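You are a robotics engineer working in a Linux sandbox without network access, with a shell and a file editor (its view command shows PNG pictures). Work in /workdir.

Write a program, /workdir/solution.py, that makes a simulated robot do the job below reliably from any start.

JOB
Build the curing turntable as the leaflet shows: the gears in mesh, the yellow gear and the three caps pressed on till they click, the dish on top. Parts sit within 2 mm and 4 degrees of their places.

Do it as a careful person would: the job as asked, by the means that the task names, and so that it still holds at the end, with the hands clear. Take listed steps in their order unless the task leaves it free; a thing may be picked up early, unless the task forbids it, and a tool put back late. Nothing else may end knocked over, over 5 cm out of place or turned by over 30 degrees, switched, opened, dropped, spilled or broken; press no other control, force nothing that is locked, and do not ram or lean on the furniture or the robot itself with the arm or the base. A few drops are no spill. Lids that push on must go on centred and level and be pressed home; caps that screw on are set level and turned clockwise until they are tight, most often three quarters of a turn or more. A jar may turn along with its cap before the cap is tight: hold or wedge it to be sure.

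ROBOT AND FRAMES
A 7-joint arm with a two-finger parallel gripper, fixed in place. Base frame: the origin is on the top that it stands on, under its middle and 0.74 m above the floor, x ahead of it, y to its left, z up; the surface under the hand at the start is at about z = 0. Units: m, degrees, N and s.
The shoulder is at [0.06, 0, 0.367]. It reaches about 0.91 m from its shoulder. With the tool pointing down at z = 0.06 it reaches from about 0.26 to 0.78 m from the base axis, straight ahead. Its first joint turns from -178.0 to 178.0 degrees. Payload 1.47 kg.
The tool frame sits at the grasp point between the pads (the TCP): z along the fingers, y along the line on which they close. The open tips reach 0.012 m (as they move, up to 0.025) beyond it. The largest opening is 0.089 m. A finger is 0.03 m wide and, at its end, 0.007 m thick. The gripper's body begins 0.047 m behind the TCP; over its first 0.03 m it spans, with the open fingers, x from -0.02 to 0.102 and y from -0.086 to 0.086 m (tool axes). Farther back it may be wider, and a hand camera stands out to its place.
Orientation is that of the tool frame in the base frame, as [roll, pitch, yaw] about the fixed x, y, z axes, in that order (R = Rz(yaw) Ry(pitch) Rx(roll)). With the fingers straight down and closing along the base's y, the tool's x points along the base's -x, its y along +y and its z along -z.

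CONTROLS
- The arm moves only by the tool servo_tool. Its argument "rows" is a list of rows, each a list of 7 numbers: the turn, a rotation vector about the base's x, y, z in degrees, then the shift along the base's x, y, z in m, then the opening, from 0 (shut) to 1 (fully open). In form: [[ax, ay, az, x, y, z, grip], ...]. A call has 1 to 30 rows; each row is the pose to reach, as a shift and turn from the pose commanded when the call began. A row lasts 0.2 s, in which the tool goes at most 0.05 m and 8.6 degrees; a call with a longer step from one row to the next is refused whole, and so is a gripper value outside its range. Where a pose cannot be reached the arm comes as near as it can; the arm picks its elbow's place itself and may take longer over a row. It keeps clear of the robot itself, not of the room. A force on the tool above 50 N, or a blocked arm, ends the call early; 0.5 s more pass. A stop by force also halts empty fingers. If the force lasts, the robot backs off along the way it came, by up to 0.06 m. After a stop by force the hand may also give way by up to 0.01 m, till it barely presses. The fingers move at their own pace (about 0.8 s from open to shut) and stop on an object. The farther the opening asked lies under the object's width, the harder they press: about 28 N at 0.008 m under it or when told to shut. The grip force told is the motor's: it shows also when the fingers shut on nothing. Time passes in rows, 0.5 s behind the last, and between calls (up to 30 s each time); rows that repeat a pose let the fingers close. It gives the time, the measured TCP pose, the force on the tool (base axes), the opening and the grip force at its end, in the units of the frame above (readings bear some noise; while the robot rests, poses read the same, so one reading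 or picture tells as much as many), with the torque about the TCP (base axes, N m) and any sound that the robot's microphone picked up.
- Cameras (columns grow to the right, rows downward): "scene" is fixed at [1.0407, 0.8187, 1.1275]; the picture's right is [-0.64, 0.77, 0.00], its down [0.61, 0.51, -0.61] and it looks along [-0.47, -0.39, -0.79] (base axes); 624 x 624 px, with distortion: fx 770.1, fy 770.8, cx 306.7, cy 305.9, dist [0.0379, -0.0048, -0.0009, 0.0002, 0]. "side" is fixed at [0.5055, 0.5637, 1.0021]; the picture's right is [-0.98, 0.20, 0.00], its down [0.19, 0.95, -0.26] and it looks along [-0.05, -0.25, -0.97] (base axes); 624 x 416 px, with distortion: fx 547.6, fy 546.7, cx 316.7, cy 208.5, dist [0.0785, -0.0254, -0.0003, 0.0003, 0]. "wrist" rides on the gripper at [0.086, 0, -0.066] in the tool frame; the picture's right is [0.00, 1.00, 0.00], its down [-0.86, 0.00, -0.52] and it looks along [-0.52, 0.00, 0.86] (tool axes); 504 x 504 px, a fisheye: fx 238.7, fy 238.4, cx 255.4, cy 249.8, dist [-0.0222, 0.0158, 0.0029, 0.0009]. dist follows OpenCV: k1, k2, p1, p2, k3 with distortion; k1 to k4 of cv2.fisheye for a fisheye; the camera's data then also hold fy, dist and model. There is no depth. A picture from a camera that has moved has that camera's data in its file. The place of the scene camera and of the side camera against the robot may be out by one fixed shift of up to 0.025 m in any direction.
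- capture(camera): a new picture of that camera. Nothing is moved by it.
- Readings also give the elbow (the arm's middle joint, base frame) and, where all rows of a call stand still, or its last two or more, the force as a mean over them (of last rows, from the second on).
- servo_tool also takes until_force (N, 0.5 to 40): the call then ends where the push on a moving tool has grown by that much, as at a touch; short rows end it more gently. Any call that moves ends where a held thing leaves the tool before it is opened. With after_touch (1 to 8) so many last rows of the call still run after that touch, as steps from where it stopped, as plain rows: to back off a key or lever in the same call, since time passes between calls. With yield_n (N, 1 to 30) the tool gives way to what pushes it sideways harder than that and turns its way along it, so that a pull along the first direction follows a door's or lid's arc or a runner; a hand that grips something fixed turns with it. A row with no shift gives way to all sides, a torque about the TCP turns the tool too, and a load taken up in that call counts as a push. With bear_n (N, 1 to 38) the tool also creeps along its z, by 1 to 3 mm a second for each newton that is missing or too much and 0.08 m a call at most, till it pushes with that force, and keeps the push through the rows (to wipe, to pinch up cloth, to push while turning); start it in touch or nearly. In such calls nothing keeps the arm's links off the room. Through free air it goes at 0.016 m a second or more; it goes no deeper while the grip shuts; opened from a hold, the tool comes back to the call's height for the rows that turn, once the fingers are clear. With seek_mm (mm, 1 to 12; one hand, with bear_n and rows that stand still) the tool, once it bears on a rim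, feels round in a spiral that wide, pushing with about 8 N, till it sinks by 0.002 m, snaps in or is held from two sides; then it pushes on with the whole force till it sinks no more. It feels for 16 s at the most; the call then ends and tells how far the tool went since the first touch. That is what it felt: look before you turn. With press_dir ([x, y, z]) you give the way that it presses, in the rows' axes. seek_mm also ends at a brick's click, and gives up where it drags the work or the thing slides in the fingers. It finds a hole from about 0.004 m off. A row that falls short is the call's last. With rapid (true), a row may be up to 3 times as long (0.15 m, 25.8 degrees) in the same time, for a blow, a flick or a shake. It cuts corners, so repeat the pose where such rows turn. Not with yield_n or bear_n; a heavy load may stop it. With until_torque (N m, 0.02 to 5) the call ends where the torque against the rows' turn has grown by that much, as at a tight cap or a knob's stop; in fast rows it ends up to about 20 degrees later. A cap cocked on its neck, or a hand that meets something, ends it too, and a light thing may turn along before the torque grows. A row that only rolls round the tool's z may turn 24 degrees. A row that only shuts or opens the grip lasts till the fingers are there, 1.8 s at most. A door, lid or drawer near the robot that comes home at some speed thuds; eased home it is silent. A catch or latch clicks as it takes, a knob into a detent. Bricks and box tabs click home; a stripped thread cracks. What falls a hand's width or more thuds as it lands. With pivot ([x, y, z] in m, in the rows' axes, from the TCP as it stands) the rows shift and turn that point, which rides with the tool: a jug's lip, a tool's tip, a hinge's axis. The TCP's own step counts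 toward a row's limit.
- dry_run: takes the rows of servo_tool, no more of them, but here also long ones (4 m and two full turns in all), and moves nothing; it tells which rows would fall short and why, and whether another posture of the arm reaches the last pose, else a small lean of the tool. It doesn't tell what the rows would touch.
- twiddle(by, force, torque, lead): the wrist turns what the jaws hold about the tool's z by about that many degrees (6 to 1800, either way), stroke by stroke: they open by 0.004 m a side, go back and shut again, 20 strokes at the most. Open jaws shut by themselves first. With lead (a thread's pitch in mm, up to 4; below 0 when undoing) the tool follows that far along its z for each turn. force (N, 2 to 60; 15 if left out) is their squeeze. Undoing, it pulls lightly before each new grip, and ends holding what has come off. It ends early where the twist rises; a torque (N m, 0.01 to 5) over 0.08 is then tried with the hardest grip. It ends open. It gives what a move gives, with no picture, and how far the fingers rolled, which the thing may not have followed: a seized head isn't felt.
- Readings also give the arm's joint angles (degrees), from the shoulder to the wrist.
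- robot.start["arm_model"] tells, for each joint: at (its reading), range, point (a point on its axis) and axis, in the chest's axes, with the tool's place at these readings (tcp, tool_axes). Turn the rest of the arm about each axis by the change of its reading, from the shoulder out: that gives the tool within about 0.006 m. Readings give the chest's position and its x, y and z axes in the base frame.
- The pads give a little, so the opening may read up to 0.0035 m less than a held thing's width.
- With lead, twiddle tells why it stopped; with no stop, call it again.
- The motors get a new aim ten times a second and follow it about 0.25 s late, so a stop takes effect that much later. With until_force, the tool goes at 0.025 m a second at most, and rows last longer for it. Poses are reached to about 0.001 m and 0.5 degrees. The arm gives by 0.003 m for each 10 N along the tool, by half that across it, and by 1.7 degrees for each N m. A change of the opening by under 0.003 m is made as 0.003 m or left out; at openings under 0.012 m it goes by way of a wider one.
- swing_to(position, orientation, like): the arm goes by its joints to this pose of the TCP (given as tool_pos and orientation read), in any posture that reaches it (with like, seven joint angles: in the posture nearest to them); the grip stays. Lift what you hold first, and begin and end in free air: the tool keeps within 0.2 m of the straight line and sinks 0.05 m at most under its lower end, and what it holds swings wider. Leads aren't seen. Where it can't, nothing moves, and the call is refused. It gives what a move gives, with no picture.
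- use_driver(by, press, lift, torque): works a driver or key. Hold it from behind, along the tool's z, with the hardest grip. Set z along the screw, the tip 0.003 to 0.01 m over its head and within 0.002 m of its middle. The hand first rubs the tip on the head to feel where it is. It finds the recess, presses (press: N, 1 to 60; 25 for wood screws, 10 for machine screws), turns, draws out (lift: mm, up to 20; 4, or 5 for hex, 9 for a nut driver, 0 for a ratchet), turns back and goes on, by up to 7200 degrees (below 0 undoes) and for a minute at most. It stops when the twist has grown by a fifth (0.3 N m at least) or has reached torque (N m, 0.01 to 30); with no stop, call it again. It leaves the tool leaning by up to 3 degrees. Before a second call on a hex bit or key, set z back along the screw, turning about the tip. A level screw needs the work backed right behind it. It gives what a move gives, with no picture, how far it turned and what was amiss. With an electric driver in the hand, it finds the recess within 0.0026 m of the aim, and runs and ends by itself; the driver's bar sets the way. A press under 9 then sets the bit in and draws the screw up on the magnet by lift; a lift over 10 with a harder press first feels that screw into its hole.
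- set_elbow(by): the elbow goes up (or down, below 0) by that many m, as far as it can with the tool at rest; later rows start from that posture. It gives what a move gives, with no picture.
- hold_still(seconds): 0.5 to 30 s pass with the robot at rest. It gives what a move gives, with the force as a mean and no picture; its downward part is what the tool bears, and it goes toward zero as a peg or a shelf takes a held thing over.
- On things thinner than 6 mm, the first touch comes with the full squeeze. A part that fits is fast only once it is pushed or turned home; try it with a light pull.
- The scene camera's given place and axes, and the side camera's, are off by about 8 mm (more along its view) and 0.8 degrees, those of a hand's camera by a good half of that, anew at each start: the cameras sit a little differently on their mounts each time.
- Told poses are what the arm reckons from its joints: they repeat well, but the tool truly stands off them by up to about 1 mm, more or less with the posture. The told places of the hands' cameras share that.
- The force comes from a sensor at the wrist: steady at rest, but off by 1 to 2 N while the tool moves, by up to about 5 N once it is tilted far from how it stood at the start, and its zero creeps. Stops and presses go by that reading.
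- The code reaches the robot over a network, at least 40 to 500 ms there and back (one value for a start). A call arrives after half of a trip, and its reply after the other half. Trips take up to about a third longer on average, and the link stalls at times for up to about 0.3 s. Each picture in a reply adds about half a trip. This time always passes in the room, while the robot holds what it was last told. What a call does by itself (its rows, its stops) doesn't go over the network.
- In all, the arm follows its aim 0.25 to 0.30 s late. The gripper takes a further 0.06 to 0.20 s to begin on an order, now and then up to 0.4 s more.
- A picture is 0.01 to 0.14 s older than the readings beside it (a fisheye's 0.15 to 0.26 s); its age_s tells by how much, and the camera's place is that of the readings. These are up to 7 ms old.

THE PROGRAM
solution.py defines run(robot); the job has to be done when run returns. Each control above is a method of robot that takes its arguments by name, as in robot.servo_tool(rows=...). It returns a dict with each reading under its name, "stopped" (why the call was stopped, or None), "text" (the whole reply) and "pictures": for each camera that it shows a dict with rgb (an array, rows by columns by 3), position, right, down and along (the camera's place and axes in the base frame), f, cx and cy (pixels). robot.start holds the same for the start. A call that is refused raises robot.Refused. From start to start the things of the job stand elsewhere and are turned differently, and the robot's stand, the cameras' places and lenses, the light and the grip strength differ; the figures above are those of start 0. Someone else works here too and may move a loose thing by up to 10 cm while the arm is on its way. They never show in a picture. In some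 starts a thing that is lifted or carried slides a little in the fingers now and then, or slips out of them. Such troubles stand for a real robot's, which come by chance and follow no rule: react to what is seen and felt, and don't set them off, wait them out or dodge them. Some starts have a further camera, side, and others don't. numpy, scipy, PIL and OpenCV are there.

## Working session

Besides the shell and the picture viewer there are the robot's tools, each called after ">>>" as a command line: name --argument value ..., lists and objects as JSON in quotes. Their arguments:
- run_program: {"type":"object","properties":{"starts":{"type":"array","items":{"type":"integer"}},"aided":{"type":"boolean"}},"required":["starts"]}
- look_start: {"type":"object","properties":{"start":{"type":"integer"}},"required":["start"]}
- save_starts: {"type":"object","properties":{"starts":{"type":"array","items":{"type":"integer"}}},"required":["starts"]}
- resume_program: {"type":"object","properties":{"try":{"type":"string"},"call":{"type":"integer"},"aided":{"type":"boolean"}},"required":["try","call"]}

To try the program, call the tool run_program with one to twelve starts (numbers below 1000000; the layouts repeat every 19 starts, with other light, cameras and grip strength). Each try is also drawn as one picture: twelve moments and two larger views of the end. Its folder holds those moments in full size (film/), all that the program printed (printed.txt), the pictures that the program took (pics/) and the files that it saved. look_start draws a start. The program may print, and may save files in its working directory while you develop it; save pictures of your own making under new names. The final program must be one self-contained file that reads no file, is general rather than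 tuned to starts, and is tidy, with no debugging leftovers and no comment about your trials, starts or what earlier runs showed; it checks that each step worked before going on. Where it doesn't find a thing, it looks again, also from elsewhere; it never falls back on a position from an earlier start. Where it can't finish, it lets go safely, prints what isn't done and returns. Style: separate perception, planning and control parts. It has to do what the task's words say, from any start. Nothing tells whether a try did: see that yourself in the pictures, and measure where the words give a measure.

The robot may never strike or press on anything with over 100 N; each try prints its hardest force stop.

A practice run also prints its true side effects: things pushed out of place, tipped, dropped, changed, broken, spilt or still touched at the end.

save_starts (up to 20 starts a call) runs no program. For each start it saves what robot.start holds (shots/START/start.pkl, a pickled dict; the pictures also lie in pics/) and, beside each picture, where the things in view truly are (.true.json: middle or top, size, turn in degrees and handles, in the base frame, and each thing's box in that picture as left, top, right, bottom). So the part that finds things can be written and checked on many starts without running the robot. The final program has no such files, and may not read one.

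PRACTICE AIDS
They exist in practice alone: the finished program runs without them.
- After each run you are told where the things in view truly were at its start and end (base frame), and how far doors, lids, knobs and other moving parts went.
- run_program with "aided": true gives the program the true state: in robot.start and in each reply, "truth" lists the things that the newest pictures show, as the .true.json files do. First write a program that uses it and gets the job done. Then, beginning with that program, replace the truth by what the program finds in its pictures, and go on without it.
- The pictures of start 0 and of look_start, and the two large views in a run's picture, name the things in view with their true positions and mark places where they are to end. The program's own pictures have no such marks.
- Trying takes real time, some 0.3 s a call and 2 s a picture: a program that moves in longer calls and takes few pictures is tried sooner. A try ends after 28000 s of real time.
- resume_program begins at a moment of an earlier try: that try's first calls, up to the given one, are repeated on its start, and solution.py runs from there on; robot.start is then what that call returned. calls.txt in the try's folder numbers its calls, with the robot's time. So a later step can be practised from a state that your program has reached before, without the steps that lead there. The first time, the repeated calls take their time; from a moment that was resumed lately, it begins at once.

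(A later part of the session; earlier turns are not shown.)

```bash
cd /workdir; cat src/24_bench.py src/30_planning.py
```

```text
# =============================================================================
# Perception: what lies where
# =============================================================================

WIDE = (14, 10, 7, 5, 4, 3, 2, 1.5, 1.5)
MEDIUM = (6, 4, 3, 2, 1.5, 1.5)
LEAST_SCORE = 0.35


def stances(shape):
    """The ways in which a loose part may lie, the likeliest first: (turn, slack, handicap)."""
    flat, loose = [4, 4, 4, 0, 0, 10], [4, 4, 4, 15, 15, 10]
    if shape is CAP:
        leans = [(0, 360, flat, 0.0), (90, 30, [4, 4, 4, 0, 15, 0], 0.0), (40, 60, loose, 0.1)]
    elif isinstance(shape, Gear):
        leans = [(0, 360, loose, 0.0), (24, 60, loose, 0.0), (180, 360, loose, 0.03),
                 (139, 45, loose, 0.03), (90, 30, loose, 0.03), (50, 45, loose, 0.03)]
    else:
        leans = [(0, 360, [5, 5, 3, 3, 3, 5], 0.0)]
    for tilt, spacing, slack, handicap in leans:
        yield [(spin(way) @ frame(turn=(tilt, 0, 0)) @ spin(phase), slack, handicap)
               for way in range(0, 360, spacing) for phase in phases(shape)]


def phases(shape):
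    """Turns to start from, one of which brings the teeth near to their true places."""
    return np.arange(3) * 120 / shape.teeth if shape.teeth else [0.0]


def best_fit(views, shape, trials, others=(), carrier=None, windows=MEDIUM):
    """Fit a part from several starts, given as (pose, slack, handicap).  Gives the best: support, part."""
    results = []
    for pose, slack, handicap in trials:
        part = Part(shape, pose, carrier)
        results.append((fit(views, {part: slack}, others, windows) - handicap, part))
    return max(results, key=lambda result: result[0])


class Bench:
    """The board, the base, the parts built into it and the parts still loose."""

    def __init__(self):
        self.board = self.base = None
        self.built = {}
        self.loose = []

    @property
    def parts(self):
        return [self.base, *self.built.values(), *self.loose]

    def besides(self, part):
        return [other for other in self.parts if other is not part]

    def off_board(self, points):
        """How far outside the board's outline the points lie; negative inside."""
        return (np.abs(apply(inv(self.board.pose), points)) - BOARD.core[1])[..., :2].max(-1)

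    def ground(self, points, margin=0.0):
        return np.where(self.off_board(points) < margin, BOARD_TOP, 0.0)

    def find_board(self, views, centre):
        found = search(views, BOARD, centre, 550, [0.0])
        if found and found[0][0] > LEAST_SCORE:
            self.board = found[0][1]
        return self.board is not None

    def track_board(self, views):
        fit(views, {self.board: [8, 8, 0, 0, 0, 2]}, [self.base], (10, 7, 5, 3, 2, 2))

    def spot_base(self, views):
        """Rough places for the base on the board, the likeliest first."""
        found = search(views, BASE, self.board.middle, 330, [BOARD_TOP])
        return [part for _, part in found if self.off_board(part.middle) < 0]

    def calibrate(self, views, centre):
        """Find the base and the camera's mount together, from close views all round the base."""
        mount, results = views[0].mount, []
        for _, rough in search(views, BASE, centre, 200, [BOARD_TOP], limit=1):
            for quarter in range(4):
                mount.pose = NOMINAL_MOUNT.copy()
                base = Part(BASE, rough.pose @ spin(90 * quarter))
                fit(views, {base: [10, 10, 0, 0, 0, 10]}, (), (22, 18, 14, 14, 10, 10, 7, 7), [5, 5, 5, 0, 0, 0])
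                support = fit(views, {base: [3, 3, 0, 0, 0, 3]}, (), WIDE[2:], [4, 4, 4, 0.6, 0.6, 0.6])
                results.append((support, base, mount.pose))
        support, base, pose = max(results, key=lambda result: result[0], default=(0, None, None))
        mount.pose = pose if support > 0.62 else NOMINAL_MOUNT.copy()
        self.base = base if support > 0.62 else None
        return self.base is not None

    def track_base(self, views, others=(), windows=MEDIUM):
        """Bring the base and what is built into it up to date.  Tells how well they are seen."""
        free = {self.base: [3, 3, 0, 0, 0, 3]}
        free.update({part: [0.1, 0.1, 0.1, 0.1, 0.1, 4] for part in self.built.values()})
        return fit(views, free, [*self.loose, *others], windows)

    def refind_base(self, views, others=()):
        """Look for the base all over the board, after it has been moved."""
        known = {part: part.local for part in (self.base, *self.built.values())}
        results = []
        for rough, quarter in product(self.spot_base(views)[:2], range(4)):
            self.base.pose = rough.pose @ spin(90 * quarter)
            fit(views, {self.base: [10, 10, 0, 0, 0, 10]}, [*self.built.values(), *others], (18, 14, 10, 7))
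            results.append((self.track_base(views, others), {part: part.local for part in known}))
            for part, local in known.items():
                part.local = local
        support, poses = max(results, key=lambda result: result[0], default=(0, known))
        for part, local in (poses if support > 0.5 else known).items():
            part.local = local
        return support > 0.5

    def find_loose(self, views):
        """Find all parts that are not built in yet.  Tells whether none is missing."""
        self.loose, complete = [], True
        for shape in (RING, DISH, DRIVE, IDLER, CAP):
            wanted = sum(slot.shape is shape and slot not in self.built for slot in STEPS)
            if wanted:
                found = self.candidates(views, shape, self.board.middle, 480)
                self.loose += [part for _, part in found[:wanted]]
                complete &= len(found) >= wanted
        return complete

    def candidates(self, views, shape, centre, reach):
        """Loose parts of this shape near a place: on the bench, on the board or on the base."""
        found = search(views, shape, centre, reach, [0.0, BOARD_TOP], [self.base])
        found = [(score, part) for score, part in found
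                 if score > LEAST_SCORE and np.abs(apply(inv(self.base.pose), part.middle)[:2]).max() > BASE.half]
        if shape is CAP:
            found = [(score, part) for score, part in found if not any(
                other.shape is DISH and level_gap(other.middle, part.middle) < DISH.radius + 6 for other in self.loose)]
        return found

    def examine(self, views, part):
        """Find a loose part's exact pose in close views.  Tells whether it is there."""
        shape, others = part.shape, self.besides(part)
        near = [rough for _, rough in self.candidates(views, shape, part.middle, shape.radius + 45)
                if level_gap(rough.middle, part.middle) < 20]
        best = (0.0, None)
        for rough, trials in product(near[:1], stances(shape)):
            trials = [(frame(rough.middle) @ turn @ frame(-shape.height / 2 * UP), *rest) for turn, *rest in trials]
            best = max(best, best_fit(views, shape, trials, others), key=lambda result: result[0])
            if best[0] > shape.clear:
                break
        if best[0] < 0.65 * shape.clear:
            return False
        part.pose = best[1].pose
        self.settle(views, part)
        return True

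    def settle(self, views, part):
        """A part that stands nearly level, and nearly on the bench or board, does so exactly."""
        foot = part.pose[2, 3]
        level = min((0.0, BOARD_TOP, self.base.pose[2, 3] + BASE.deck), key=lambda height: abs(height - foot))
        if tilt_of(part.pose) < 4 and abs(level - foot) < 3:
            part.pose = frame((*part.middle[:2], level), yaw_of(part.pose) * UP)
            fit(views, {part: [2, 2, 0, 0, 0, 3]}, self.besides(part), (2.5, 1.5))


# =============================================================================
# Planning
# =============================================================================

TRAVEL_HEIGHT = 145.0
LOOKOUT_HEIGHT = 370.0
STAND = ((-150, -150, 0), (150, 240, 105))


def posture(pose):
    """Rough elbow-up joint angles for a tool pose, and the reach left over."""
    upper, fore = 297.7, 351.2
    axis = pose[:3, 2]
    flange = pose[:3, 3] - 246.7 * axis
    turn = azimuth(flange)
    inward = -unit(along(turn) - axis * (axis @ along(turn)))
    wrist = flange + 76.0 * inward - SHOULDER
    out, up = wrist @ along(turn), wrist[2]
    span = min(np.hypot(out, up), upper + fore - 1)
    first = np.arctan2(out, up) - np.arccos(np.clip((upper ** 2 + span ** 2 - fore ** 2) / (2 * upper * span), -1, 1))
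    second = np.arctan2(out - upper * np.sin(first), up - upper * np.cos(first))
    shoulder = np.degrees(first) - 10.2
    elbow = np.degrees(second) + 12.75 - shoulder
    lean = np.degrees(np.arctan2(axis @ along(turn), -axis[2]))
    roll = np.degrees(np.arctan2(np.cross(-inward, pose[:3, 0]) @ axis, -inward @ pose[:3, 0]))
    return [turn, shoulder, 0, elbow, 0, 180 - shoulder - elbow - lean, roll], upper + fore - np.hypot(out, up)


def within_reach(place, near, far):
    """The nearest place whose level distance from the shoulder is in this range."""
    radius = np.clip(level_gap(place, SHOULDER), near, far)
    return SHOULDER * [1, 1, 0] + radius * along(azimuth(place)) + place[2] * UP


def heading_of(tool):
    """The heading of the upright tool pose that is nearest to this one."""
    return yaw_of(inv(pointing(-tool[:3, 2])) @ tool)


def upright(tool, height):
    """A pose with the fingers straight down, above the given one or as near as the arm comes."""
    return tool_pose(within_reach(np.r_[tool[:2, 3], height], 215, 660), heading_of(tool))


def viewpoint(place, height, turn=0.0, back=0.0, lean=0.0, near=230, far=630):
    """A tool pose from which the wrist camera looks at a place; turn counts from the arm's direction."""
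    heading = azimuth(place) + turn
    return tool_pose(within_reach(np.r_[place[:2], height] - back * along(heading), near, far), heading, lean)


def close_viewpoints(place, turns=(-55, 55)):
    lean = float(np.clip((level_gap(place, SHOULDER) - 660) / 8, 0, 15))
    return [viewpoint(place, TRAVEL_HEIGHT, turn * (1 - lean / 60), 25, lean, far=660) for turn in turns]


def base_viewpoints(place):
    return [viewpoint(place, TRAVEL_HEIGHT, turn, back)
            for turn, back in ((-110, 25), (-50, -30), (0, 25), (50, -30), (110, 25))]


def board_viewpoints(board, aside=0.0):
    places = apply(board.pose, [(x, aside, 0) for x in (-255, -85, 85, 255)])
    return [viewpoint(place, 280, back=20, lean=np.interp(level_gap(place, SHOULDER), (450, 650), (0, 12)),
                      near=335, far=590) for place in places]


def clearance(tool, opening, points):
    """The least distance between the hand and the points; negative where they meet."""
    local, boxes = apply(inv(tool), points), hand_boxes(opening)[:, :, None]
    return float(np.maximum(boxes[:, 0] - local, local - boxes[:, 1]).max(-1).min(initial=100))


def hand_corners(tool, opening):
    return apply(tool, [corner for box in hand_boxes(opening) for corner in product(*box.T)])


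class Surroundings:
    """Rates poses of the hand by how well the arm reaches them and how much room they leave."""

    def __init__(self, bench, ignored=None):
        self.bench = bench
        self.parts = bench.besides(ignored)
        self.points = np.vstack([part.points for part in self.parts])
        self.places = np.array([part.middle[:2] for part in bench.parts])
        corners = apply(bench.board.pose, np.array(BOARD.core[1]) * [(1, 1, 1), (-1, 1, 1), (-1, -1, 1), (1, -1, 1)])
        self.rim = np.vstack([np.linspace(a, b, 280) for a, b in zip(corners, np.roll(corners, 1, 0))])

    def cost(self, tool, opening, above=-np.inf):
        """Infinite where the hand can't go.  Things lower than `above` are known to be clear of it."""
        joints, spare = posture(tool)
        corners = hand_corners(tool, opening)
        if (spare < 10 or abs(joints[6]) > 140 or level_gap(apply(tool, -247 * UP), SHOULDER) < 205
                or (corners[:, 2] - self.bench.ground(corners)).min() < 1
                or np.all((corners > STAND[0]) & (corners < STAND[1]), axis=1).any()):
            return np.inf
        near = self.points[(np.linalg.norm(self.points - tool[:3, 3], axis=1) < 230) & (self.points[:, 2] > above)]
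        room = clearance(tool, opening, near)
        if room < 2 or clearance(tool, opening, self.rim) < 1:
            return np.inf
        known = np.minimum(self.bench.off_board(corners),
                           np.linalg.norm(corners[:, None, :2] - self.places, axis=-1).min(1))
        overhang = (known - 30 - 0.6 * np.maximum(corners[:, 2] - 130, 0)).max()
        return (6 / room + 0.02 * max(overhang, 0) + 0.2 * abs(joints[6] / 140) + 0.6 * (joints[6] / 140) ** 6
                + 0.02 * max(35 - spare, 0))


def cheapest(options, rate):
    """The best of (own cost, option) pairs, where rate(option) adds a further, dearer-to-find cost."""
    best, least = None, np.inf
    for own, option in sorted(options, key=lambda pair: pair[0]):
        if own >= least:
            break
        total = own + rate(option)
        if total < least:
            best, least = option, total
    return best


@dataclass
class Hold:
    """A part between the fingers: its pose in the tool frame, and the fingers' opening on it and off it."""
    shape: object
    pose: np.ndarray
    width: float
    opening: float
    ready: bool = True
    inverted: bool = False


@cache
def holds(shape):
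    """The ways to hold a shape, with their costs.  From a ready hold the part can be built in."""
    if shape in (RING, DISH):
        inside = np.sqrt(shape.inner ** 2 - 15.0 ** 2)
        width = shape.radius - inside
        places = [(0, side * (inside + width / 2), tip_reach(width) + shape.pinch) for side in (1, -1)]
        return [(0.0, Hold(shape, frame(place) @ FLIP, width, width + 12)) for place in places]
    girths = [(5.5, 14.0, 3.0, 0.0)] if shape is CAP else [(14.5, 16.0, 3.5, 0.0), (5.0, 34.0, 4.0, 3.0)]
    found = []
    for (height, width, depth, extra), lean, shift, deeper in product(
            girths, range(-180, 180, 5 if shape is CAP else 10), (0, -4, 4, -8, 8, -11, 11), (0.0, 1.5, -1.0)):
        pose = frame((shift, 0, tip_reach(width) - depth - deeper), (0, lean, 0)) @ FLIP @ frame(-height * UP)
        ready = not (lean or extra or deeper) and abs(shift) <= 8
        if shape is CAP or clearance(inv(pose), width + 1.5, skin(shape)) > 0.3:
            found.append((extra + 0.1 * abs(shift) + 0.3 * abs(deeper) + (0 if ready else 3),
                          Hold(shape, pose, width, width + 12, ready)))
    return found


def releases(hold, gap=1.2):
    """Tool poses, with their costs, from which the part falls upright on level ground, or at least on its side."""
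    rights_itself, lies_down = {CAP: (36, 120), RING: (1, 0), DISH: (1, 0)}.get(hold.shape, (66, 94))
    level = np.degrees(np.arctan2(-hold.pose[0, 2], -hold.pose[2, 2]))
    points = apply(hold.pose, skin(hold.shape))
    corners = hand_corners(np.eye(4), hold.opening)
    found = []
    for tilt in range(-120, 121, 4):
        lean = wrap(level + tilt)
        if abs(lean) < 68 and abs(tilt) <= (lies_down if hold.inverted else rights_itself):
            tool = frame(turn=(0, lean, 0)) @ FLIP
            middle = apply(tool @ hold.pose, hold.shape.height / 2 * UP)
            tool = frame((-middle[0], -middle[1], 0.3 - (points @ tool[2, :3]).min())) @ tool
            if apply(tool, corners)[:, 2].min() > gap:
                found.append((0.03 * abs(tilt) + 0.02 * abs(lean), tool))
    return sorted(found, key=lambda pair: pair[0])


def plan_grasp(bench, part):
    """The best way to take a loose part: (tool pose, hold), or None."""
    first = bearing(part.pose[2, :3]) if tilt_of(part.pose) > 8 else 0.0
    options = []
    for cost, hold in holds(part.shape):
        hold = replace(hold, inverted=tilt_of(part.pose) > 115)
        if abs(tilt_of(FLIP @ hold.pose) - tilt_of(part.pose)) < 62:
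            tools = [part.pose @ spin(first + angle) @ inv(hold.pose) for angle in range(0, 360, 15)]
            options += [(cost + 2 * (1 + tool[2, 2]), (tool, hold)) for tool in tools
                        if tool[2, 2] < -0.5 and (hold.ready or abs(tool[2, 1]) < 0.3)]
    surroundings = Surroundings(bench, part)

    def rate(option):
        tool, hold = option
        cost = surroundings.cost(tool, hold.opening)
        if np.isfinite(cost) and not hold.ready:
            cost += min((own for own, _ in releases(hold, 1.5)), default=np.inf)
        return cost

    best = cheapest(options, rate)
    return best and (best[0], replace(best[1], pose=inv(best[0]) @ part.pose))


def plan_set_down(bench, hold, start):
    """Where to leave the held part on the board, as near upright as can be: a tool pose, or None."""
    surroundings = Surroundings(bench)
    inset = max(hold.shape.radius + 8, 45)
    spots = apply(bench.board.pose, [(x, y, BOARD_TOP) for x, y in product(
        np.linspace(inset - 280, 280 - inset, 25), np.linspace(inset - 135, 135 - inset, 9))])
    room = np.array([np.linalg.norm(surroundings.points[:, :2] - spot[:2], axis=1).min() for spot in spots])
    room -= hold.shape.radius
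    options = []
    for spot, free in zip(spots, room):
        if free > 8 and all(level_gap(spot, part.middle) > part.shape.radius for part in bench.parts):
            own = 40 / min(free, 70) + level_gap(spot, start) / 600 + level_gap(spot, within_reach(spot, 330, 560)) / 40
            options.append((own, spot))
    spots = sorted(options, key=lambda pair: pair[0])[:12]
    options = [(own + cost, frame(spot, angle * UP) @ tool) for (own, spot), (cost, tool), angle
               in product(spots, releases(hold)[:4], range(0, 360, 30))]
    return cheapest(options, lambda tool: surroundings.cost(tool, hold.opening))


def mesh_yaw(bench, slot):
    """The turn at which the slot's part meshes with those built in; None where any turn will do."""
    def direction(axle):
        return bearing(BASE.axles[axle]) + yaw_of(bench.base.pose)

    if slot.shape is IDLER:
        return 2 * direction(slot.axle) - yaw_of(bench.built[STEPS[0]].pose) + 180 / IDLER.teeth
    if slot.shape is RING:
        turns = [RING.teeth * direction(other.axle) + 180 + IDLER.teeth * (yaw_of(part.pose) - direction(other.axle))
                 for other, part in bench.built.items() if other.shape is IDLER]
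        return float(bearing(along(np.array(turns)).sum(0))) / RING.teeth
    return None


def plan_fitting(bench, hold, slot, near=None):
    """The tool pose at which the held part sits in its slot, or None; with near, the one closest to that."""
    place, yaw = slot.pose(bench.base)[:3, 3], mesh_yaw(bench, slot)
    if yaw is None:
        yaws = np.arange(0, 360, 10) + (0 if near is None else yaw_of(near @ hold.pose))
    else:
        yaws = np.arange(0, 360, 360 / slot.shape.teeth) + yaw
    tools = [frame(place, yaw * UP) @ inv(hold.pose) for yaw in yaws]
    if near is not None:
        return min(tools, key=lambda tool: np.linalg.norm(turn_between(near, tool)))
    surroundings = Surroundings(bench)
    tips = tools[0][2, 3] - tip_reach(hold.width)
    return cheapest([(0, tool) for tool in tools], lambda tool: surroundings.cost(tool, hold.opening, tips))


def plan_pressing(bench, slot):
    """The tool pose at which the shut finger tips lie on the slot's seated part."""
    top = apply(slot.pose(bench.base), slot.shape.height * UP)
    surroundings = Surroundings(bench)
    tools = [tool_pose(top + tip_reach(0) * UP, heading) for heading in range(0, 360, 15)]
    return cheapest([(0, tool) for tool in tools], lambda tool: surroundings.cost(tool, 0, top[2] + 4))
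```

```bash
cd /workdir; cat src/40_control.py src/50_job.py src/dev.py; cat tr.py rp.py lib.py mk.sh
```

```text
# =============================================================================
# Control
# =============================================================================

STIFFNESS = 2.4


class Arm:
    """Moves the hand and keeps track of the pose that it was last told to take."""

    ROWS = 30

    def __init__(self, robot):
        self.robot = robot
        self.reply = robot.start
        self.bias, self.biases = np.zeros(3), []
        self.clicks = 0
        self.opening = self.width
        self.learn_bias(self.reply["pictures"].get("wrist"))
        self.aim = self.pose

    @property
    def told(self):
        pose = frame(np.array(self.reply["tool_pos"]) * 1000)
        pose[:3, :3] = Rotation.from_euler("xyz", self.reply["orientation"], degrees=True).as_matrix()
        return pose

    @property
    def pose(self):
        return frame(self.bias) @ self.told

    @property
    def width(self):
        return self.reply["width"] * 1000

    @property
    def force(self):
        return np.array(self.reply.get("mean force", self.reply["contact_force"]))

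    def learn_bias(self, picture):
        """The camera's told place is steadier than the tool's: align the two."""
        if picture is not None:
            tool = told_camera(picture) @ inv(NOMINAL_MOUNT)
            self.biases.append(tool[:3, 3] - self.told[:3, 3])
            self.bias = np.median(self.biases, axis=0)

    def picture(self):
        picture = self.robot.capture(camera="wrist")["pictures"]["wrist"]
        self.learn_bias(picture)
        return picture

    def note(self, reply):
        self.reply = reply
        self.clicks += any(word in str(reply.get("heard", "")) for word in ("snap", "click"))

    def follow(self, poses, opening=None, **options):
        """One row for each pose.  Tells whether the last of them was reached."""
        if opening is not None:
            self.opening = opening
        grip = float(np.clip(self.opening / FULL_OPENING, 0, 1))
        for first in range(0, len(poses), self.ROWS):
            batch = poses[first:first + self.ROWS]
            rows = [[*map(float, turn_between(self.aim, pose)),
                     *map(float, (pose[:3, 3] - self.aim[:3, 3]) / 1000), grip] for pose in batch]
            self.note(self.robot.servo_tool(rows=rows, **options))
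            if "on the row's line" in str(self.reply["stopped"]):
                path = line(self.aim, batch[-1], 0.05, 0.1)
                self.aim = min(path, key=lambda pose: np.linalg.norm(pose[:3, 3] - self.pose[:3, 3]))
                return False
            if self.reply["stopped"] or "out of reach" in self.reply["text"]:
                self.aim = self.pose
                return False
            self.aim = batch[-1]
        return True

    def move(self, goal, opening=None, step=30.0, rest=1, **options):
        return self.follow(line(self.aim, goal, step) + [goal] * rest, opening, **options)

    def go(self, goal, opening=None, step=30.0, rest=1):
        """A move through free air."""
        if not self.move(goal, opening, step, rest):
            raise Failure("the arm was stopped on its way")

    def grip(self, opening):
        self.follow([self.aim] * 3, opening)

    def swing(self, goal):
        """Go by the joints to the goal, ending with the elbow up."""
        told = frame(-self.bias) @ goal
        try:
            self.note(self.robot.swing_to(
                position=[float(v) for v in told[:3, 3] / 1000],
                orientation=[float(v) for v in Rotation.from_matrix(told[:3, :3]).as_euler("xyz", degrees=True)],
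                like=[float(v) for v in posture(goal)[0]]))
        except self.robot.Refused:
            self.go(goal, rest=0)
            return
        self.aim = self.pose if self.reply["stopped"] else goal
        if self.reply["stopped"]:
            raise Failure("the arm was stopped on its way")

    def rise(self, height=TRAVEL_HEIGHT):
        """Go up to a free height and set the hand upright."""
        height = max(height, self.aim[2, 3])
        self.move(lifted(self.aim, height - self.aim[2, 3]), rest=0)
        if self.aim[2, 2] > -0.95:
            self.go(upright(self.aim, height), rest=0)

    def travel(self, goal, opening=None):
        """Up to a free height, over to the goal and down to it."""
        height = max(TRAVEL_HEIGHT, goal[2, 3])
        if self.aim[2, 3] < height - 1 or self.aim[2, 2] > -0.95:
            self.rise(height)
        over = lifted(goal, height - goal[2, 3])
        if goal[2, 2] > -0.95:
            self.swing(upright(goal, height))
            self.go(over, rest=0)
        else:
            self.swing(over)
        self.go(goal, opening)

    def lower(self, goal, push):
        """Go down to a little under the goal until the push is felt or a click is heard, then take the push off.

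        The hand gives way sideways, as the base would slide otherwise.  Tells how far above the goal it stopped.
        """
        self.move(self.aim)
        zero, clicks, floor = self.force, self.clicks, goal[2, 3] - 3
        for _ in range(30):
            load, height = self.force - zero, self.pose[2, 3]
            if load[2] >= push or self.clicks > clicks or height < floor + 0.7:
                break
            give = np.clip(0.13 * load[:2], -0.8, 0.8) * (np.hypot(*load[:2]) > 1)
            if load[2] < 1 and height > goal[2, 3] + 3:
                self.move(frame((*give, floor - self.aim[2, 3])) @ self.aim, step=1.3, rest=0, until_force=4)
                self.move(self.aim)
            elif not self.move(frame((*give, -np.clip((push - load[2]) / STIFFNESS, 0.7, 2.5))) @ self.aim, rest=2):
                break
        load, height = self.force - zero, self.pose[2, 3]
        for _ in range(3):
            if np.linalg.norm(load) < 2:
                break
            self.move(frame((*(0.13 * load[:2] * (load[2] < 2)), max(load[2] - 0.5, 0) / STIFFNESS)) @ self.aim, rest=2)
            load = self.force - zero
        return height - goal[2, 3]


class Builder:
    """Carries out the leaflet's steps and checks each of them."""

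    def __init__(self, robot):
        self.arm, self.mount, self.bench = Arm(robot), Mount(), Bench()
        self.scene_camera = told_camera(robot.start["pictures"]["scene"])
        self.hold = None
        self.done = []

    def build(self):
        self.find_base()
        self.survey()
        for slot in STEPS:
            self.install(slot)
            self.done.append(slot)

    # ---- Looking ----

    def look(self, pose=None):
        if pose is not None:
            self.arm.travel(pose)
        return View(self.arm.picture(), self.mount, self.arm.width)

    def find_base(self):
        """Find the board from high up, then the base on it, and calibrate the camera on the base."""
        eye, sight = self.scene_camera[:3, 3], self.scene_camera[:3, 2]
        centre = within_reach(eye - sight * eye[2] / sight[2], 340, 560)
        for turns in ((-12, 12), (-25, 0, 25), (-45, -20, 20, 45)):
            places = [SHOULDER + apply(spin(turn), centre - SHOULDER) for turn in turns]
            views = [self.look(viewpoint(place, LOOKOUT_HEIGHT)) for place in places]
            if self.bench.find_board(views, centre):
                for rough in self.bench.spot_base(views)[:2]:
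                    if self.bench.calibrate([self.look(pose) for pose in base_viewpoints(rough.middle)], rough.middle):
                        return
        raise Failure("the base was not found")

    def locate_base(self):
        """Look at the base anew from two sides, and from higher up if it has been moved."""
        for _ in range(3):
            views = [self.look(pose) for pose in close_viewpoints(self.bench.base.middle)]
            if self.bench.track_base(views) > 0.55:
                return views
            self.bench.refind_base([self.look(pose) for pose in board_viewpoints(self.bench.board)])
        raise Failure("the base was lost")

    def survey(self):
        """Find all loose parts, from more places if some are missing."""
        views = []
        for aside in (0, 90, -90):
            views += [self.look(pose) for pose in board_viewpoints(self.bench.board, aside)]
            self.bench.track_board(views)
            if self.bench.find_loose(views):
                return

    def inspect(self, part):
        views = [self.look(pose) for pose in close_viewpoints(part.middle)]
        if not self.bench.examine(views, part):
            raise Failure(f"the {part.shape.name} is not where it was seen")

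    def measure_hold(self, view, slack):
        """See how the part sits in the fingers.  Gives it as a part of the scene."""
        part = Part(self.hold.shape, view.tool @ self.hold.pose)
        if fit([view], {part: slack}, self.bench.parts) < 0.4 * part.shape.clear:
            raise Failure(f"the {part.shape.name} has shifted in the fingers")
        self.hold.pose = inv(view.tool) @ part.pose
        return part

    # ---- Taking and leaving parts ----

    def fetch(self, shape):
        """Get a part into a hold from which it can be built in, setting it down in between if need be."""
        parts = [part for part in self.bench.loose if part.shape is shape]
        if not parts:
            raise Failure(f"no {shape.name} was found")
        part = min(parts, key=lambda part: level_gap(part.middle, self.bench.base.middle))
        for _ in range(4):
            self.inspect(part)
            self.take(part)
            if self.hold.ready:
                return
            part = self.set_down()
        raise Failure(f"the {shape.name} could not be set upright")

    def take(self, part):
        arm, plan = self.arm, plan_grasp(self.bench, part)
        if plan is None:
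            raise Failure(f"there is no room to take the {part.shape.name}")
        tool, hold = plan
        arm.travel(tool @ frame(-25 * UP), hold.opening)
        flat = tilt_of(part.pose) < 0.1
        slack = [1.5, 1.5, 0, 0, 0, 2] if flat else [0.7, 0.7, 0.7, 1, 1, 2]
        if fit([self.look()], {part: slack}, self.bench.parts) < 0.4 * part.shape.clear:
            raise Failure(f"the {part.shape.name} has been moved")
        if not arm.move(part.pose @ inv(hold.pose), step=3, until_force=6):
            arm.move(tool @ frame(-25 * UP))
            raise Failure(f"the fingers met something beside the {part.shape.name}")
        arm.grip(0)
        if abs(arm.width - hold.width + 0.7) > 2.5:
            arm.grip(hold.opening)
            raise Failure(f"the fingers missed the {part.shape.name}")
        self.hold = hold
        self.bench.loose.remove(part)
        self.measure_hold(self.look(), [1.5, 1.5, 0.1, 0.3, 0.3, 3] if flat else [1, 1, 0.7, 1.5, 1.5, 3])
        arm.go(lifted(arm.aim, 20), step=7, rest=0)

    def set_down(self):
        """Leave the held part on a free spot of the board.  Gives it as a loose part."""
        arm, hold = self.arm, self.hold
        goal = plan_set_down(self.bench, hold, arm.aim[:3, 3])
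        if goal is None:
            raise Failure(f"there is no room to set the {hold.shape.name} down")
        arm.travel(lifted(goal, 14))
        arm.lower(goal, 1.5)
        part = Part(hold.shape, arm.pose @ hold.pose)
        self.bench.loose.append(part)
        self.release()
        return part

    def release(self):
        self.arm.grip(self.hold.opening)
        self.hold = None
        self.arm.go(lifted(self.arm.aim, 25), step=8, rest=0)

    # ---- Building in ----

    def install(self, slot):
        for _ in range(6):
            try:
                clicks = self.arm.clicks
                if slot not in self.bench.built:
                    self.fetch(slot.shape)
                    self.insert(slot)
                if slot.clicks and self.arm.clicks == clicks:
                    self.press(slot)
                self.verify(slot)
                return
            except Failure as trouble:
                print(f"{slot.shape.name}: {trouble}")
                self.recover(slot)
        raise Failure(f"the {slot.shape.name} would not go in")

    def recover(self, slot):
        """Free the hand and see anew where everything is."""
        self.arm.move(self.arm.aim)
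        if self.hold is not None and self.arm.width > self.hold.width / 2:
            self.set_down()
        self.hold = None
        self.arm.rise()
        self.arm.grip(60)
        self.locate_base()
        self.survey()

    def hover(self, slot):
        """Bring the held part over its slot.  Gives the tool pose at which it would be seated."""
        height = max(part.points[:, 2].max() for part in (self.bench.base, *self.bench.built.values())) + 8
        for _ in range(3):
            goal = plan_fitting(self.bench, self.hold, slot)
            if goal is None:
                raise Failure(f"there is no room to fit the {slot.shape.name}")
            above = height - slot.pose(self.bench.base)[2, 3]
            view = self.look(lifted(goal, above))
            part = self.measure_hold(view, [1, 1, 0.3, 0.5, 0.5, 3])
            if self.bench.track_base([view], [part]) > 0.45:
                goal = plan_fitting(self.bench, self.hold, slot, goal)
                self.arm.go(lifted(goal, above), rest=0)
                return goal
            self.locate_base()
        raise Failure("the base is not seen under the hand")

    def insert(self, slot):
        arm, bench = self.arm, self.bench
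        goal = self.hover(slot)
        if arm.lower(goal, 6 if slot.clicks else 4) > (3.2 if slot.clicks else 2.0):
            arm.go(lifted(arm.aim, TRAVEL_HEIGHT - arm.aim[2, 3]), step=8)
            raise Failure(f"the {slot.shape.name} stopped short of its seat")
        pose = frame(slot.pose(bench.base)[:3, 3], yaw_of(arm.pose @ self.hold.pose) * UP)
        bench.built[slot] = Part(slot.shape, pose, bench.base)
        self.release()

    def press(self, slot):
        """Press the part home with the shut finger tips."""
        arm, goal = self.arm, plan_pressing(self.bench, slot)
        arm.grip(0)
        arm.travel(lifted(goal, 8))
        clicks = arm.clicks
        arm.lower(goal, 40)
        arm.go(lifted(goal, 15), step=5, rest=0)
        if arm.clicks == clicks:
            raise Failure(f"the {slot.shape.name} did not click")

    def verify(self, slot):
        self.arm.go(lifted(self.arm.aim, max(0.0, 135 - self.arm.aim[2, 3])), 60)
        view, part = self.look(), self.bench.built[slot]
        self.bench.track_base([view])
        big = slot.shape in (RING, DISH)
        fit([view], {part: [2, 2, 3, 2, 2, 3] if big else [0.2, 0.2, 3, 0.5, 0.5, 3]}, self.bench.parts)


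def run(robot):
    Builder(robot).build()


# ---- development only ----
import pickle as _pickle, time as _time, traceback as _tb
np.set_printoptions(precision=2, suppress=True, linewidth=200)
_STD = ('clock','tool_pos','orientation','contact_force','wrist_torque','width','gripper_force','joint angles','elbow','chest position','chest axes',"joints allow a turn about the tool's z of",'mean force','stops so far','hardest press of base, trunk or arm so far','truth')
_OUT = open('trace.txt', 'w'); LOG = []; _DEPTH = [0]; _B = []
def T(*a): print('  ' * _DEPTH[0] + ' '.join(str(x) for x in a), file=_OUT, flush=True)
def D(x):
    if isinstance(x, Part):
        s = f"{x.shape.name}{np.round(x.middle,1)} y{yaw_of(x.pose):.1f} t{tilt_of(x.pose):.1f}"
        return s + (f" local{np.round(x.local[:3,3],2)}" if x.carrier else '')
    if isinstance(x, Hold): return f"hold{np.round(x.pose[:3,3],2)} ax{np.round(x.pose[:3,2],3)} {'' if x.ready else 'NOT READY'}"
    if isinstance(x, Slot): return f"{x.shape.name}@{x.axle}"
    if isinstance(x, View): return f"v{x.index}"
    if isinstance(x, np.ndarray) and x.shape == (4, 4): return f"{np.round(x[:3,3],1)} h{heading_of(x):.0f} l{180-tilt_of(x):.0f}"
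    if isinstance(x, (list, tuple)): return '(' + ', '.join(D(y) for y in x) + ')'
    if isinstance(x, dict): return '{' + ', '.join(D(k) + ':' + D(v) for k, v in x.items()) + '}'
    if isinstance(x, float): return f"{x:.2f}"
    if isinstance(x, np.ndarray): return str(np.round(x, 1))
    return getattr(x, 'name', None) or ('' if isinstance(x, (Bench, Builder, Arm)) else str(x))
def _wrap(owner, name, enter=True, quiet=False):
    f = owner[name] if isinstance(owner, dict) else getattr(owner, name)
    def g(*a, **k):
        if enter: T('>', name, *[D(x) for x in a])
        _DEPTH[0] += 1; old = _Q[0]; _Q[0] = old or quiet
        try: r = f(*a, **k)
        except BaseException as e: T('!', name, repr(e)); raise
        finally: _DEPTH[0] -= 1; _Q[0] = old
        if r is not None and not _Q[0]: T('<', name, *([] if name != 'fit' else [D(a[0]), D(list(a[1])[0])]), *([D(a[1]), D(a[0].base)] if name == 'track_base' else []), D(r))
        return r
    if isinstance(owner, dict): owner[name] = g
    else: setattr(owner, name, g)
_Q = [False]
for _n in dir(Builder):
    if not _n.startswith('_') and _n not in ('look', 'build'): _wrap(Builder, _n)
for _n in ('calibrate', 'refind_base', 'candidates', 'spot_base', 'find_board'): _wrap(Bench, _n, False, True)
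_wrap(Bench, 'track_base', False, True); _wrap(Bench, 'examine', False); _wrap(Arm, 'lower', False)
for _n in ('fit', 'plan_grasp', 'plan_set_down', 'plan_fitting', 'plan_pressing'): _wrap(globals(), _n, False)
_wrap(globals(), 'best_fit', False, True)
_note, _pic, _vinit, _binit = Arm.note, Arm.picture, View.__init__, Builder.__init__
_N = [0]
def _note2(arm, r):
    _note(arm, r); _N[0] += 1
    extra = [x[:110] for x in r['text'].split('\n') if x.split(':')[0] not in _STD and not x.startswith((' ', '{', '['))]
    if extra or arm.pose[2, 3] < 140:
        T(f"#{_N[0]} {r['clock']}", np.round(arm.pose[:3, 3], 1), 'F', np.round(arm.force, 1), 'T', r['wrist_torque'], f"w{arm.width:.1f}", *extra)
def _pic2(arm):
    p = _pic(arm); _N[0] += 1
    b = _B[-1]
    LOG.append(dict(pic=p, width=arm.width, call=_N[0], mount=b.mount.pose.copy(), hold=b.hold and (b.hold.shape.name, b.hold.pose.copy()),
                    parts=[(q.shape.name, q.pose.copy()) for q in b.bench.parts if q], board=b.bench.board and b.bench.board.pose.copy(), truth=arm.reply.get('truth')))
    return p
def _vinit2(v, *a, **k): _vinit(v, *a, **k); v.index = len(LOG) - 1
def _binit2(b, r):
    _B.append(b); _binit(b, r); sw = r.swing_to
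    def sw2(**k):
        try: return sw(**k)
        except r.Refused as e: T('REFUSED', e, k); print('swing refused', np.round(k['like'])); raise
    try: r.swing_to = sw2
    except Exception: pass
Arm.note, Arm.picture, View.__init__, Builder.__init__ = _note2, _pic2, _vinit2, _binit2
_run = run
def run(robot):
    t0 = _time.process_time()
    try: _run(robot)
    except Exception: _tb.print_exc(limit=-2)
    finally:
        _pickle.dump(LOG, open('log.pkl', 'wb')); print('pictures', len(LOG), 'calls', _N[0], 'cpu', round(_time.process_time() - t0))
import sys,re,glob
s=open(glob.glob('/workdir/runs/'+sys.argv[1]+'*')[0]+'/trace.txt').read()
s=s.replace("the force on the tool changed by as much as was asked; the commanded pose now lies on the row'",'TOUCH')
s=re.sub(r'TOUCH[^\n]*','TOUCH',s); s=re.sub(r'(?<=\S) +',' ',s); s=re.sub(r'\[ ','[',s); s=re.sub(r'(?m)^ +',lambda m:' '*(len(m.group())//2),s)
s=s.replace('drive gear','drive').replace('< fit ','').replace(' t0.0','')
if len(sys.argv)>2 and sys.argv[2]!='-': s='\n'.join(l for l in s.split('\n') if not re.search(sys.argv[2],l))
print(s)
from lib import *
SH={s.name:s for s in (BASE,RING,DISH,CAP,DRIVE,IDLER)}
def load(run):
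    return pickle.load(open(glob.glob(f'/workdir/runs/{run}*')[0]+'/log.pkl','rb'))
def view(L,i,last=True):
    m=Mount(); m.pose=L[-1 if last else i]['mount']; return View(L[i]['pic'],m,L[i]['width'])
def parts(L,i):
    P=[Part(SH[n],p) for n,p in L[i]['parts']]
    return P,(Part(SH[L[i]['hold'][0]],view(L,i).tool@L[i]['hold'][1]) if L[i]['hold'] else None)
def trueparts(L,i):
    return [(t['name'],np.array(t['centre'])*1000,t['yaw'],t['tilt']) for t in L[i]['truth'] or []]
if __name__=='__main__':
    L=load(sys.argv[1]); o=[]
    for a in sys.argv[2:]:
        i=int(a.rstrip('f')); v=view(L,i); P,h=parts(L,i)
        if a.endswith('f'): o.append(np.ascontiguousarray(v.rgb[...,::-1]).astype(np.uint8)); continue
        near=[h] if h else [min(P,key=lambda p:np.linalg.norm(p.middle[:2]-v.tool[:2,3]))]
        o.append(overlay(v,near,P,size=500,pad=25))
    mont(o,'m1.png',min(len(o),3),(504,504))
import pickle,glob,time,json
_src=''.join(open(f).read() for f in sorted(glob.glob('/workdir/src/[0-9]*.py')))
import sys
exec(compile(_src,'all_src','exec'),globals())
open('/workdir/all_src','w').write(_src)
from mont import mont
np.set_printoptions(precision=2,suppress=True,linewidth=170)
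def overlay(v,parts,others=(),k=6,pad=10,size=None,gam=.7):
    R=[(p,visible_edges(p,v,[*parts,*others])) for p in parts]
    uv=np.vstack([v.project(apply(p.pose,r[:,:3])) for p,r in R]+[v.project(p.middle)[None] for p in parts[:1]]); kind=np.concatenate([r[:,9] for p,r in R]+[[4]])
    a=np.clip(uv.min(0)-pad,0,490).astype(int); b=np.maximum(np.clip(uv.max(0)+pad,0,624).astype(int),a+10)
    if size: k=size/max(b-a)
    im=cv2.resize((255*(v.rgb[a[1]:b[1],a[0]:b[0],::-1]/255.)**gam).astype(np.uint8),None,fx=k,fy=k,interpolation=cv2.INTER_CUBIC)
    for u,c in zip((uv-a+.5)*k-.5,kind): cv2.circle(im,tuple((u*16).astype(int)),18,[(0,255,0),(255,255,0),(255,0,255),(0,255,255),(0,0,255)][int(c)],-1,cv2.LINE_AA,4)
    return im
def desc(p):
    return f"{p.shape.name} {p.middle} yaw {yaw_of(p.pose):.1f} tilt {tilt_of(p.pose):.1f}"
#!/bin/bash
cd /workdir; cat src/[0-9]*.py src/dev.py "$@" > solution.py; python -m py_compile solution.py && python -m pyflakes solution.py 2>/dev/null | head
```

```bash
cd /workdir; for s in 0 1 3 4 9 10 11 18; do echo "== $s"; python tr.py 011_start$s/ - 2>/dev/null | head -0; grep -n -B3 -A1 'stopped on its way' runs/011_start$s/trace.txt | grep '#' | cut -c1-260 | sed 's/  */ /g'; done
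```

```text
== 0
176- #159 259.1 [302.2 325.8 145.9] F [ 2.9 -1.5 0.5] T [0.1, 0.29, 0.0] w0.0 heard: thud stopped: the held thing left the tool; the commanded pose is now the measured one
282- #263 401.7 [300.3 350.3 145.1] F [0.1 0.4 0. ] T [-0.06, 0.02, -0.01] w0.0 heard: thud stopped: the held thing left the tool; the commanded pose is now the measured one
== 1
186- #159 244.5 [ 284.7 -351.7 144.9] F [-1.2 -1.2 0.2] T [0.19, -0.19, -0.02] w0.0 heard: thud stopped: the held thing left the tool; the commanded pose is now the measured one
== 3
280- #261 424.5 [ 368.8 -309.3 146.5] F [-0.6 0.6 -0.6] T [-0.12, -0.05, 0.01] w0.0 heard: thud stopped: the held thing left the tool; the commanded pose is now the measured one
372- #357 593.7 [ 326.6 -254.9 52.5] F [-1. -0.3 1.9] T [0.02, 0.15, 0.03] w0.0 stopped in row 5: the held thing left the tool; the commanded pose is now the measured one
== 4
== 9
175- #150 252.7 [314.1 257.4 147.3] F [ 0.5 -1.4 0.9] T [0.15, 0.02, 0.02] w0.0 heard: thud, thud stopped: the held thing left the tool; the commanded pose is now the measured one
== 10
179- #182 324.9 [376.8 120.9 144.2] F [ 2.2 -5.2 -0.6] T [0.47, 0.22, -0.02] w0.0 heard: thud stopped: the held thing left the tool; the commanded pose is now the measured one
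506- #435 735.5 [207.1 152.6 64. ] F [-0.5 0.3 -0.1] T [-0.05, -0.09, 0.02] w0.0 stopped in row 3: the held thing left the tool; the commanded pose is now the measured one
== 11
384- #318 563.8 [ 354.5 -297.8 145.1] F [0.2 0.6 0.6] T [-0.03, 0.04, -0.04] w14.1 the upper arm leant on something, up to 62 N stopped in row 6: the arm was blocked (upper arm on something outside); the commanded pose is now the measured
390- #321 573.5 [ 354.8 -298. 144.8] F [-0.1 0. 0.4] T [0.0, -0.02, -0.01] w0.0 heard: thud stopped in row 5: the held thing left the tool; the commanded pose is now the measured one
== 18
```

```bash
cd /workdir; python tr.py 011_start11 - | sed -n 330,400p | cut -c1-260
```

```text
   < plan_fitting [279.4 -430.9 106.6] h-60 l0
   #272 479.6 [279.9 -430.7 125.7] F [-0.1 -0.1 0.7] T [0.01, -0.03, 0.0] w14.1
  < hover [279.4 -430.9 106.6] h-60 l0
   #273 480.9 [279.9 -430.7 125.7] F [-0.3 -0.2 0.7] T [0.04, -0.04, 0.0] w14.1
   #274 485.1 [279.6 -431.3 107.8] F [-0.4 -0.4 1.5] T [0.06, -0.03, 0.0] w14.1 stopped in row 16: the force on the tool changed by as much as was asked; the commanded pose now lies on the r
   #275 486.4 [279.6 -431.3 107.8] F [-0.4 -0.3 1.3] T [0.08, -0.04, 0.0] w14.1
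   #276 487.9 [279.6 -431.4 107.7] F [-1.3 1.4 5.3] T [0.1, -0.01, 0.0] w14.1
   #277 489.4 [279.6 -431.4 107.7] F [-1. 0.9 6.6] T [0.06, -0.04, 0.0] w14.1
   #278 491.0 [279.6 -431.4 107.7] F [-1. 0.8 6.6] T [0.06, -0.05, -0.01] w14.1
   #279 492.5 [279.6 -431.4 107.6] F [-1.4 1.8 8.7] T [0.08, -0.01, 0.0] w14.1
   #280 494.0 [279.4 -430.9 107.7] F [-0.2 -0.6 3.3] T [0.01, -0.03, -0.01] w14.1
   #281 495.5 [279.3 -431. 107.8] F [-0.1 -0.9 1.7] T [0.02, -0.08, 0.0] w14.1
  < lower 0.98
  > release 
   #282 497.5 [279.2 -430.6 107.6] F [-0.4 -0.3 0.9] T [0.02, -0.05, -0.01] w26.0
   #283 499.1 [279.2 -430.5 132.7] F [-0.3 -0.3 0.7] T [0.04, -0.05, -0.01] w26.0
 > press cap@2
  < plan_pressing [279.2 -431.4 114.3] h-60 l0
  #284 501.1 [279.3 -430.5 132.5] F [-0.3 -0.2 0.7] T [0.05, -0.04, -0.01] w0.0
  #287 504.6 [278.9 -431.8 122.1] F [-0.3 0. 0.9] T [0.0, -0.05, 0.0] w0.0
   #288 505.9 [279. -431.8 122.3] F [-0.3 -0. 0.8] T [0.02, -0.1, -0.01] w0.0
   #289 508.4 [278.9 -432.1 115.6] F [-0.5 -0.2 1.2] T [0.03, -0.08, -0.01] w0.0 stopped in row 8: the force on the tool changed by as much as was asked; the commanded pose now lies on the ro
   #290 509.7 [278.9 -432.1 115.6] F [-0.4 -0.2 1. ] T [0.02, -0.03, -0.01] w0.0
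   #291 511.2 [279.1 -432.4 115.4] F [-0.9 1. 4.4] T [0.03, -0.04, -0.01] w0.0
   #292 512.7 [279.1 -432.5 115.2] F [-1.9 2.8 10.2] T [0.1, -0.02, 0.0] w0.0
   #293 514.2 [279.1 -432.6 114.1] F [-2.7 4.2 13.3] T [0.16, 0.01, 0.0] w0.0 heard: snap
   #294 515.8 [279.1 -432.4 114.3] F [0.2 -0.8 3.2] T [0.01, -0.03, -0.01] w0.0
   #295 517.3 [279. -431.9 114.2] F [0.6 -1.7 3.2] T [0.02, -0.08, 0.0] w0.0
   #296 518.8 [278.1 -430.4 114.2] F [-0.2 -0.6 1.9] T [0.03, -0.06, 0.0] w0.0
  < lower -0.17
  #297 520.3 [278.7 -431.7 129.6] F [-0.4 -0.3 0.9] T [0.05, -0.07, -0.01] w0.0
 > verify cap@2
  #298 521.6 [278.7 -431.7 135.2] F [-0.2 -0.3 0.6] T [0.03, -0.04, 0.0] w60.0
  < track_base (v46) base[253.4 -416.9 46.5] y120.1 0.72
  (v46) cap[279.5 -431.9 84.3] y89.8 t0.2 local[-26.07 -15.1 70.83] 0.82
> install cap@3
 > fetch cap
  > inspect cap[271.6 -774.1 5.5] y0.0
    < candidates ((1.09, cap[272.1 -773.6 5.5] y0.0))
    < best_fit (0.69, cap[271.5 -772.4 5.9] y2.6)
    (v47, v48) cap[271.5 -772.6 5.5] y2.6 0.71
   < examine True
  > take cap[271.5 -772.6 5.5] y2.6
   < plan_grasp ([269.6 -766.5 30.2] h-72 l40, hold[-14.54 0. 27.18] ax[0.64 -0. -0.77] NOT READY)
   #309 541.4 [265.2 -751.4 49.4] F [-0.2 0.6 0.4] T [-0.04, -0.03, 0.0] w26.0
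   (v49) cap[271.5 -772.2 5.5] y2.6 0.81
   #311 544.8 [269.2 -766.2 30.5] F [0. 0.8 0.6] T [-0.04, 0.01, -0.02] w26.0
   #312 546.7 [269.2 -766.1 30.6] F [-0. 0.8 0.6] T [-0.03, 0.03, -0.04] w14.1
   > measure_hold v50 (1.50, 1.50, 0.10, 0.30, 0.30, 3)
    (v50) cap[270.8 -772.1 5.7] y2.7 t0.3 0.58
   < measure_hold cap[270.8 -772.1 5.7] y2.7 t0.3
   #314 548.7 [269.6 -766.6 49.9] F [0.1 0.6 0.6] T [-0.01, 0.02, -0.03] w14.1
  > set_down 
   < plan_set_down [354.1 -300.9 38.5] h-60 l40
   #318 563.8 [354.5 -297.8 145.1] F [0.2 0.6 0.6] T [-0.03, 0.04, -0.04] w14.1 the upper arm leant on something, up to 62 N stopped in row 6: the arm was blocked (upper arm on something outside); the commanded pose is now the measured
   ! set_down Failure('the arm was stopped on its way')
  ! fetch Failure('the arm was stopped on its way')
 > recover cap@3
  > set_down 
   < plan_set_down [354.1 -300.9 38.5] h-60 l40
   #321 573.5 [354.8 -298. 144.8] F [-0.1 0. 0.4] T [0.0, -0.02, -0.01] w0.0 heard: thud stopped in row 5: the held thing left the tool; the commanded pose is now the measured one
   ! set_down Failure('the arm was stopped on its way')
  ! recover Failure('the arm was stopped on its way')
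 ! install Failure('the arm was stopped on its way')
```

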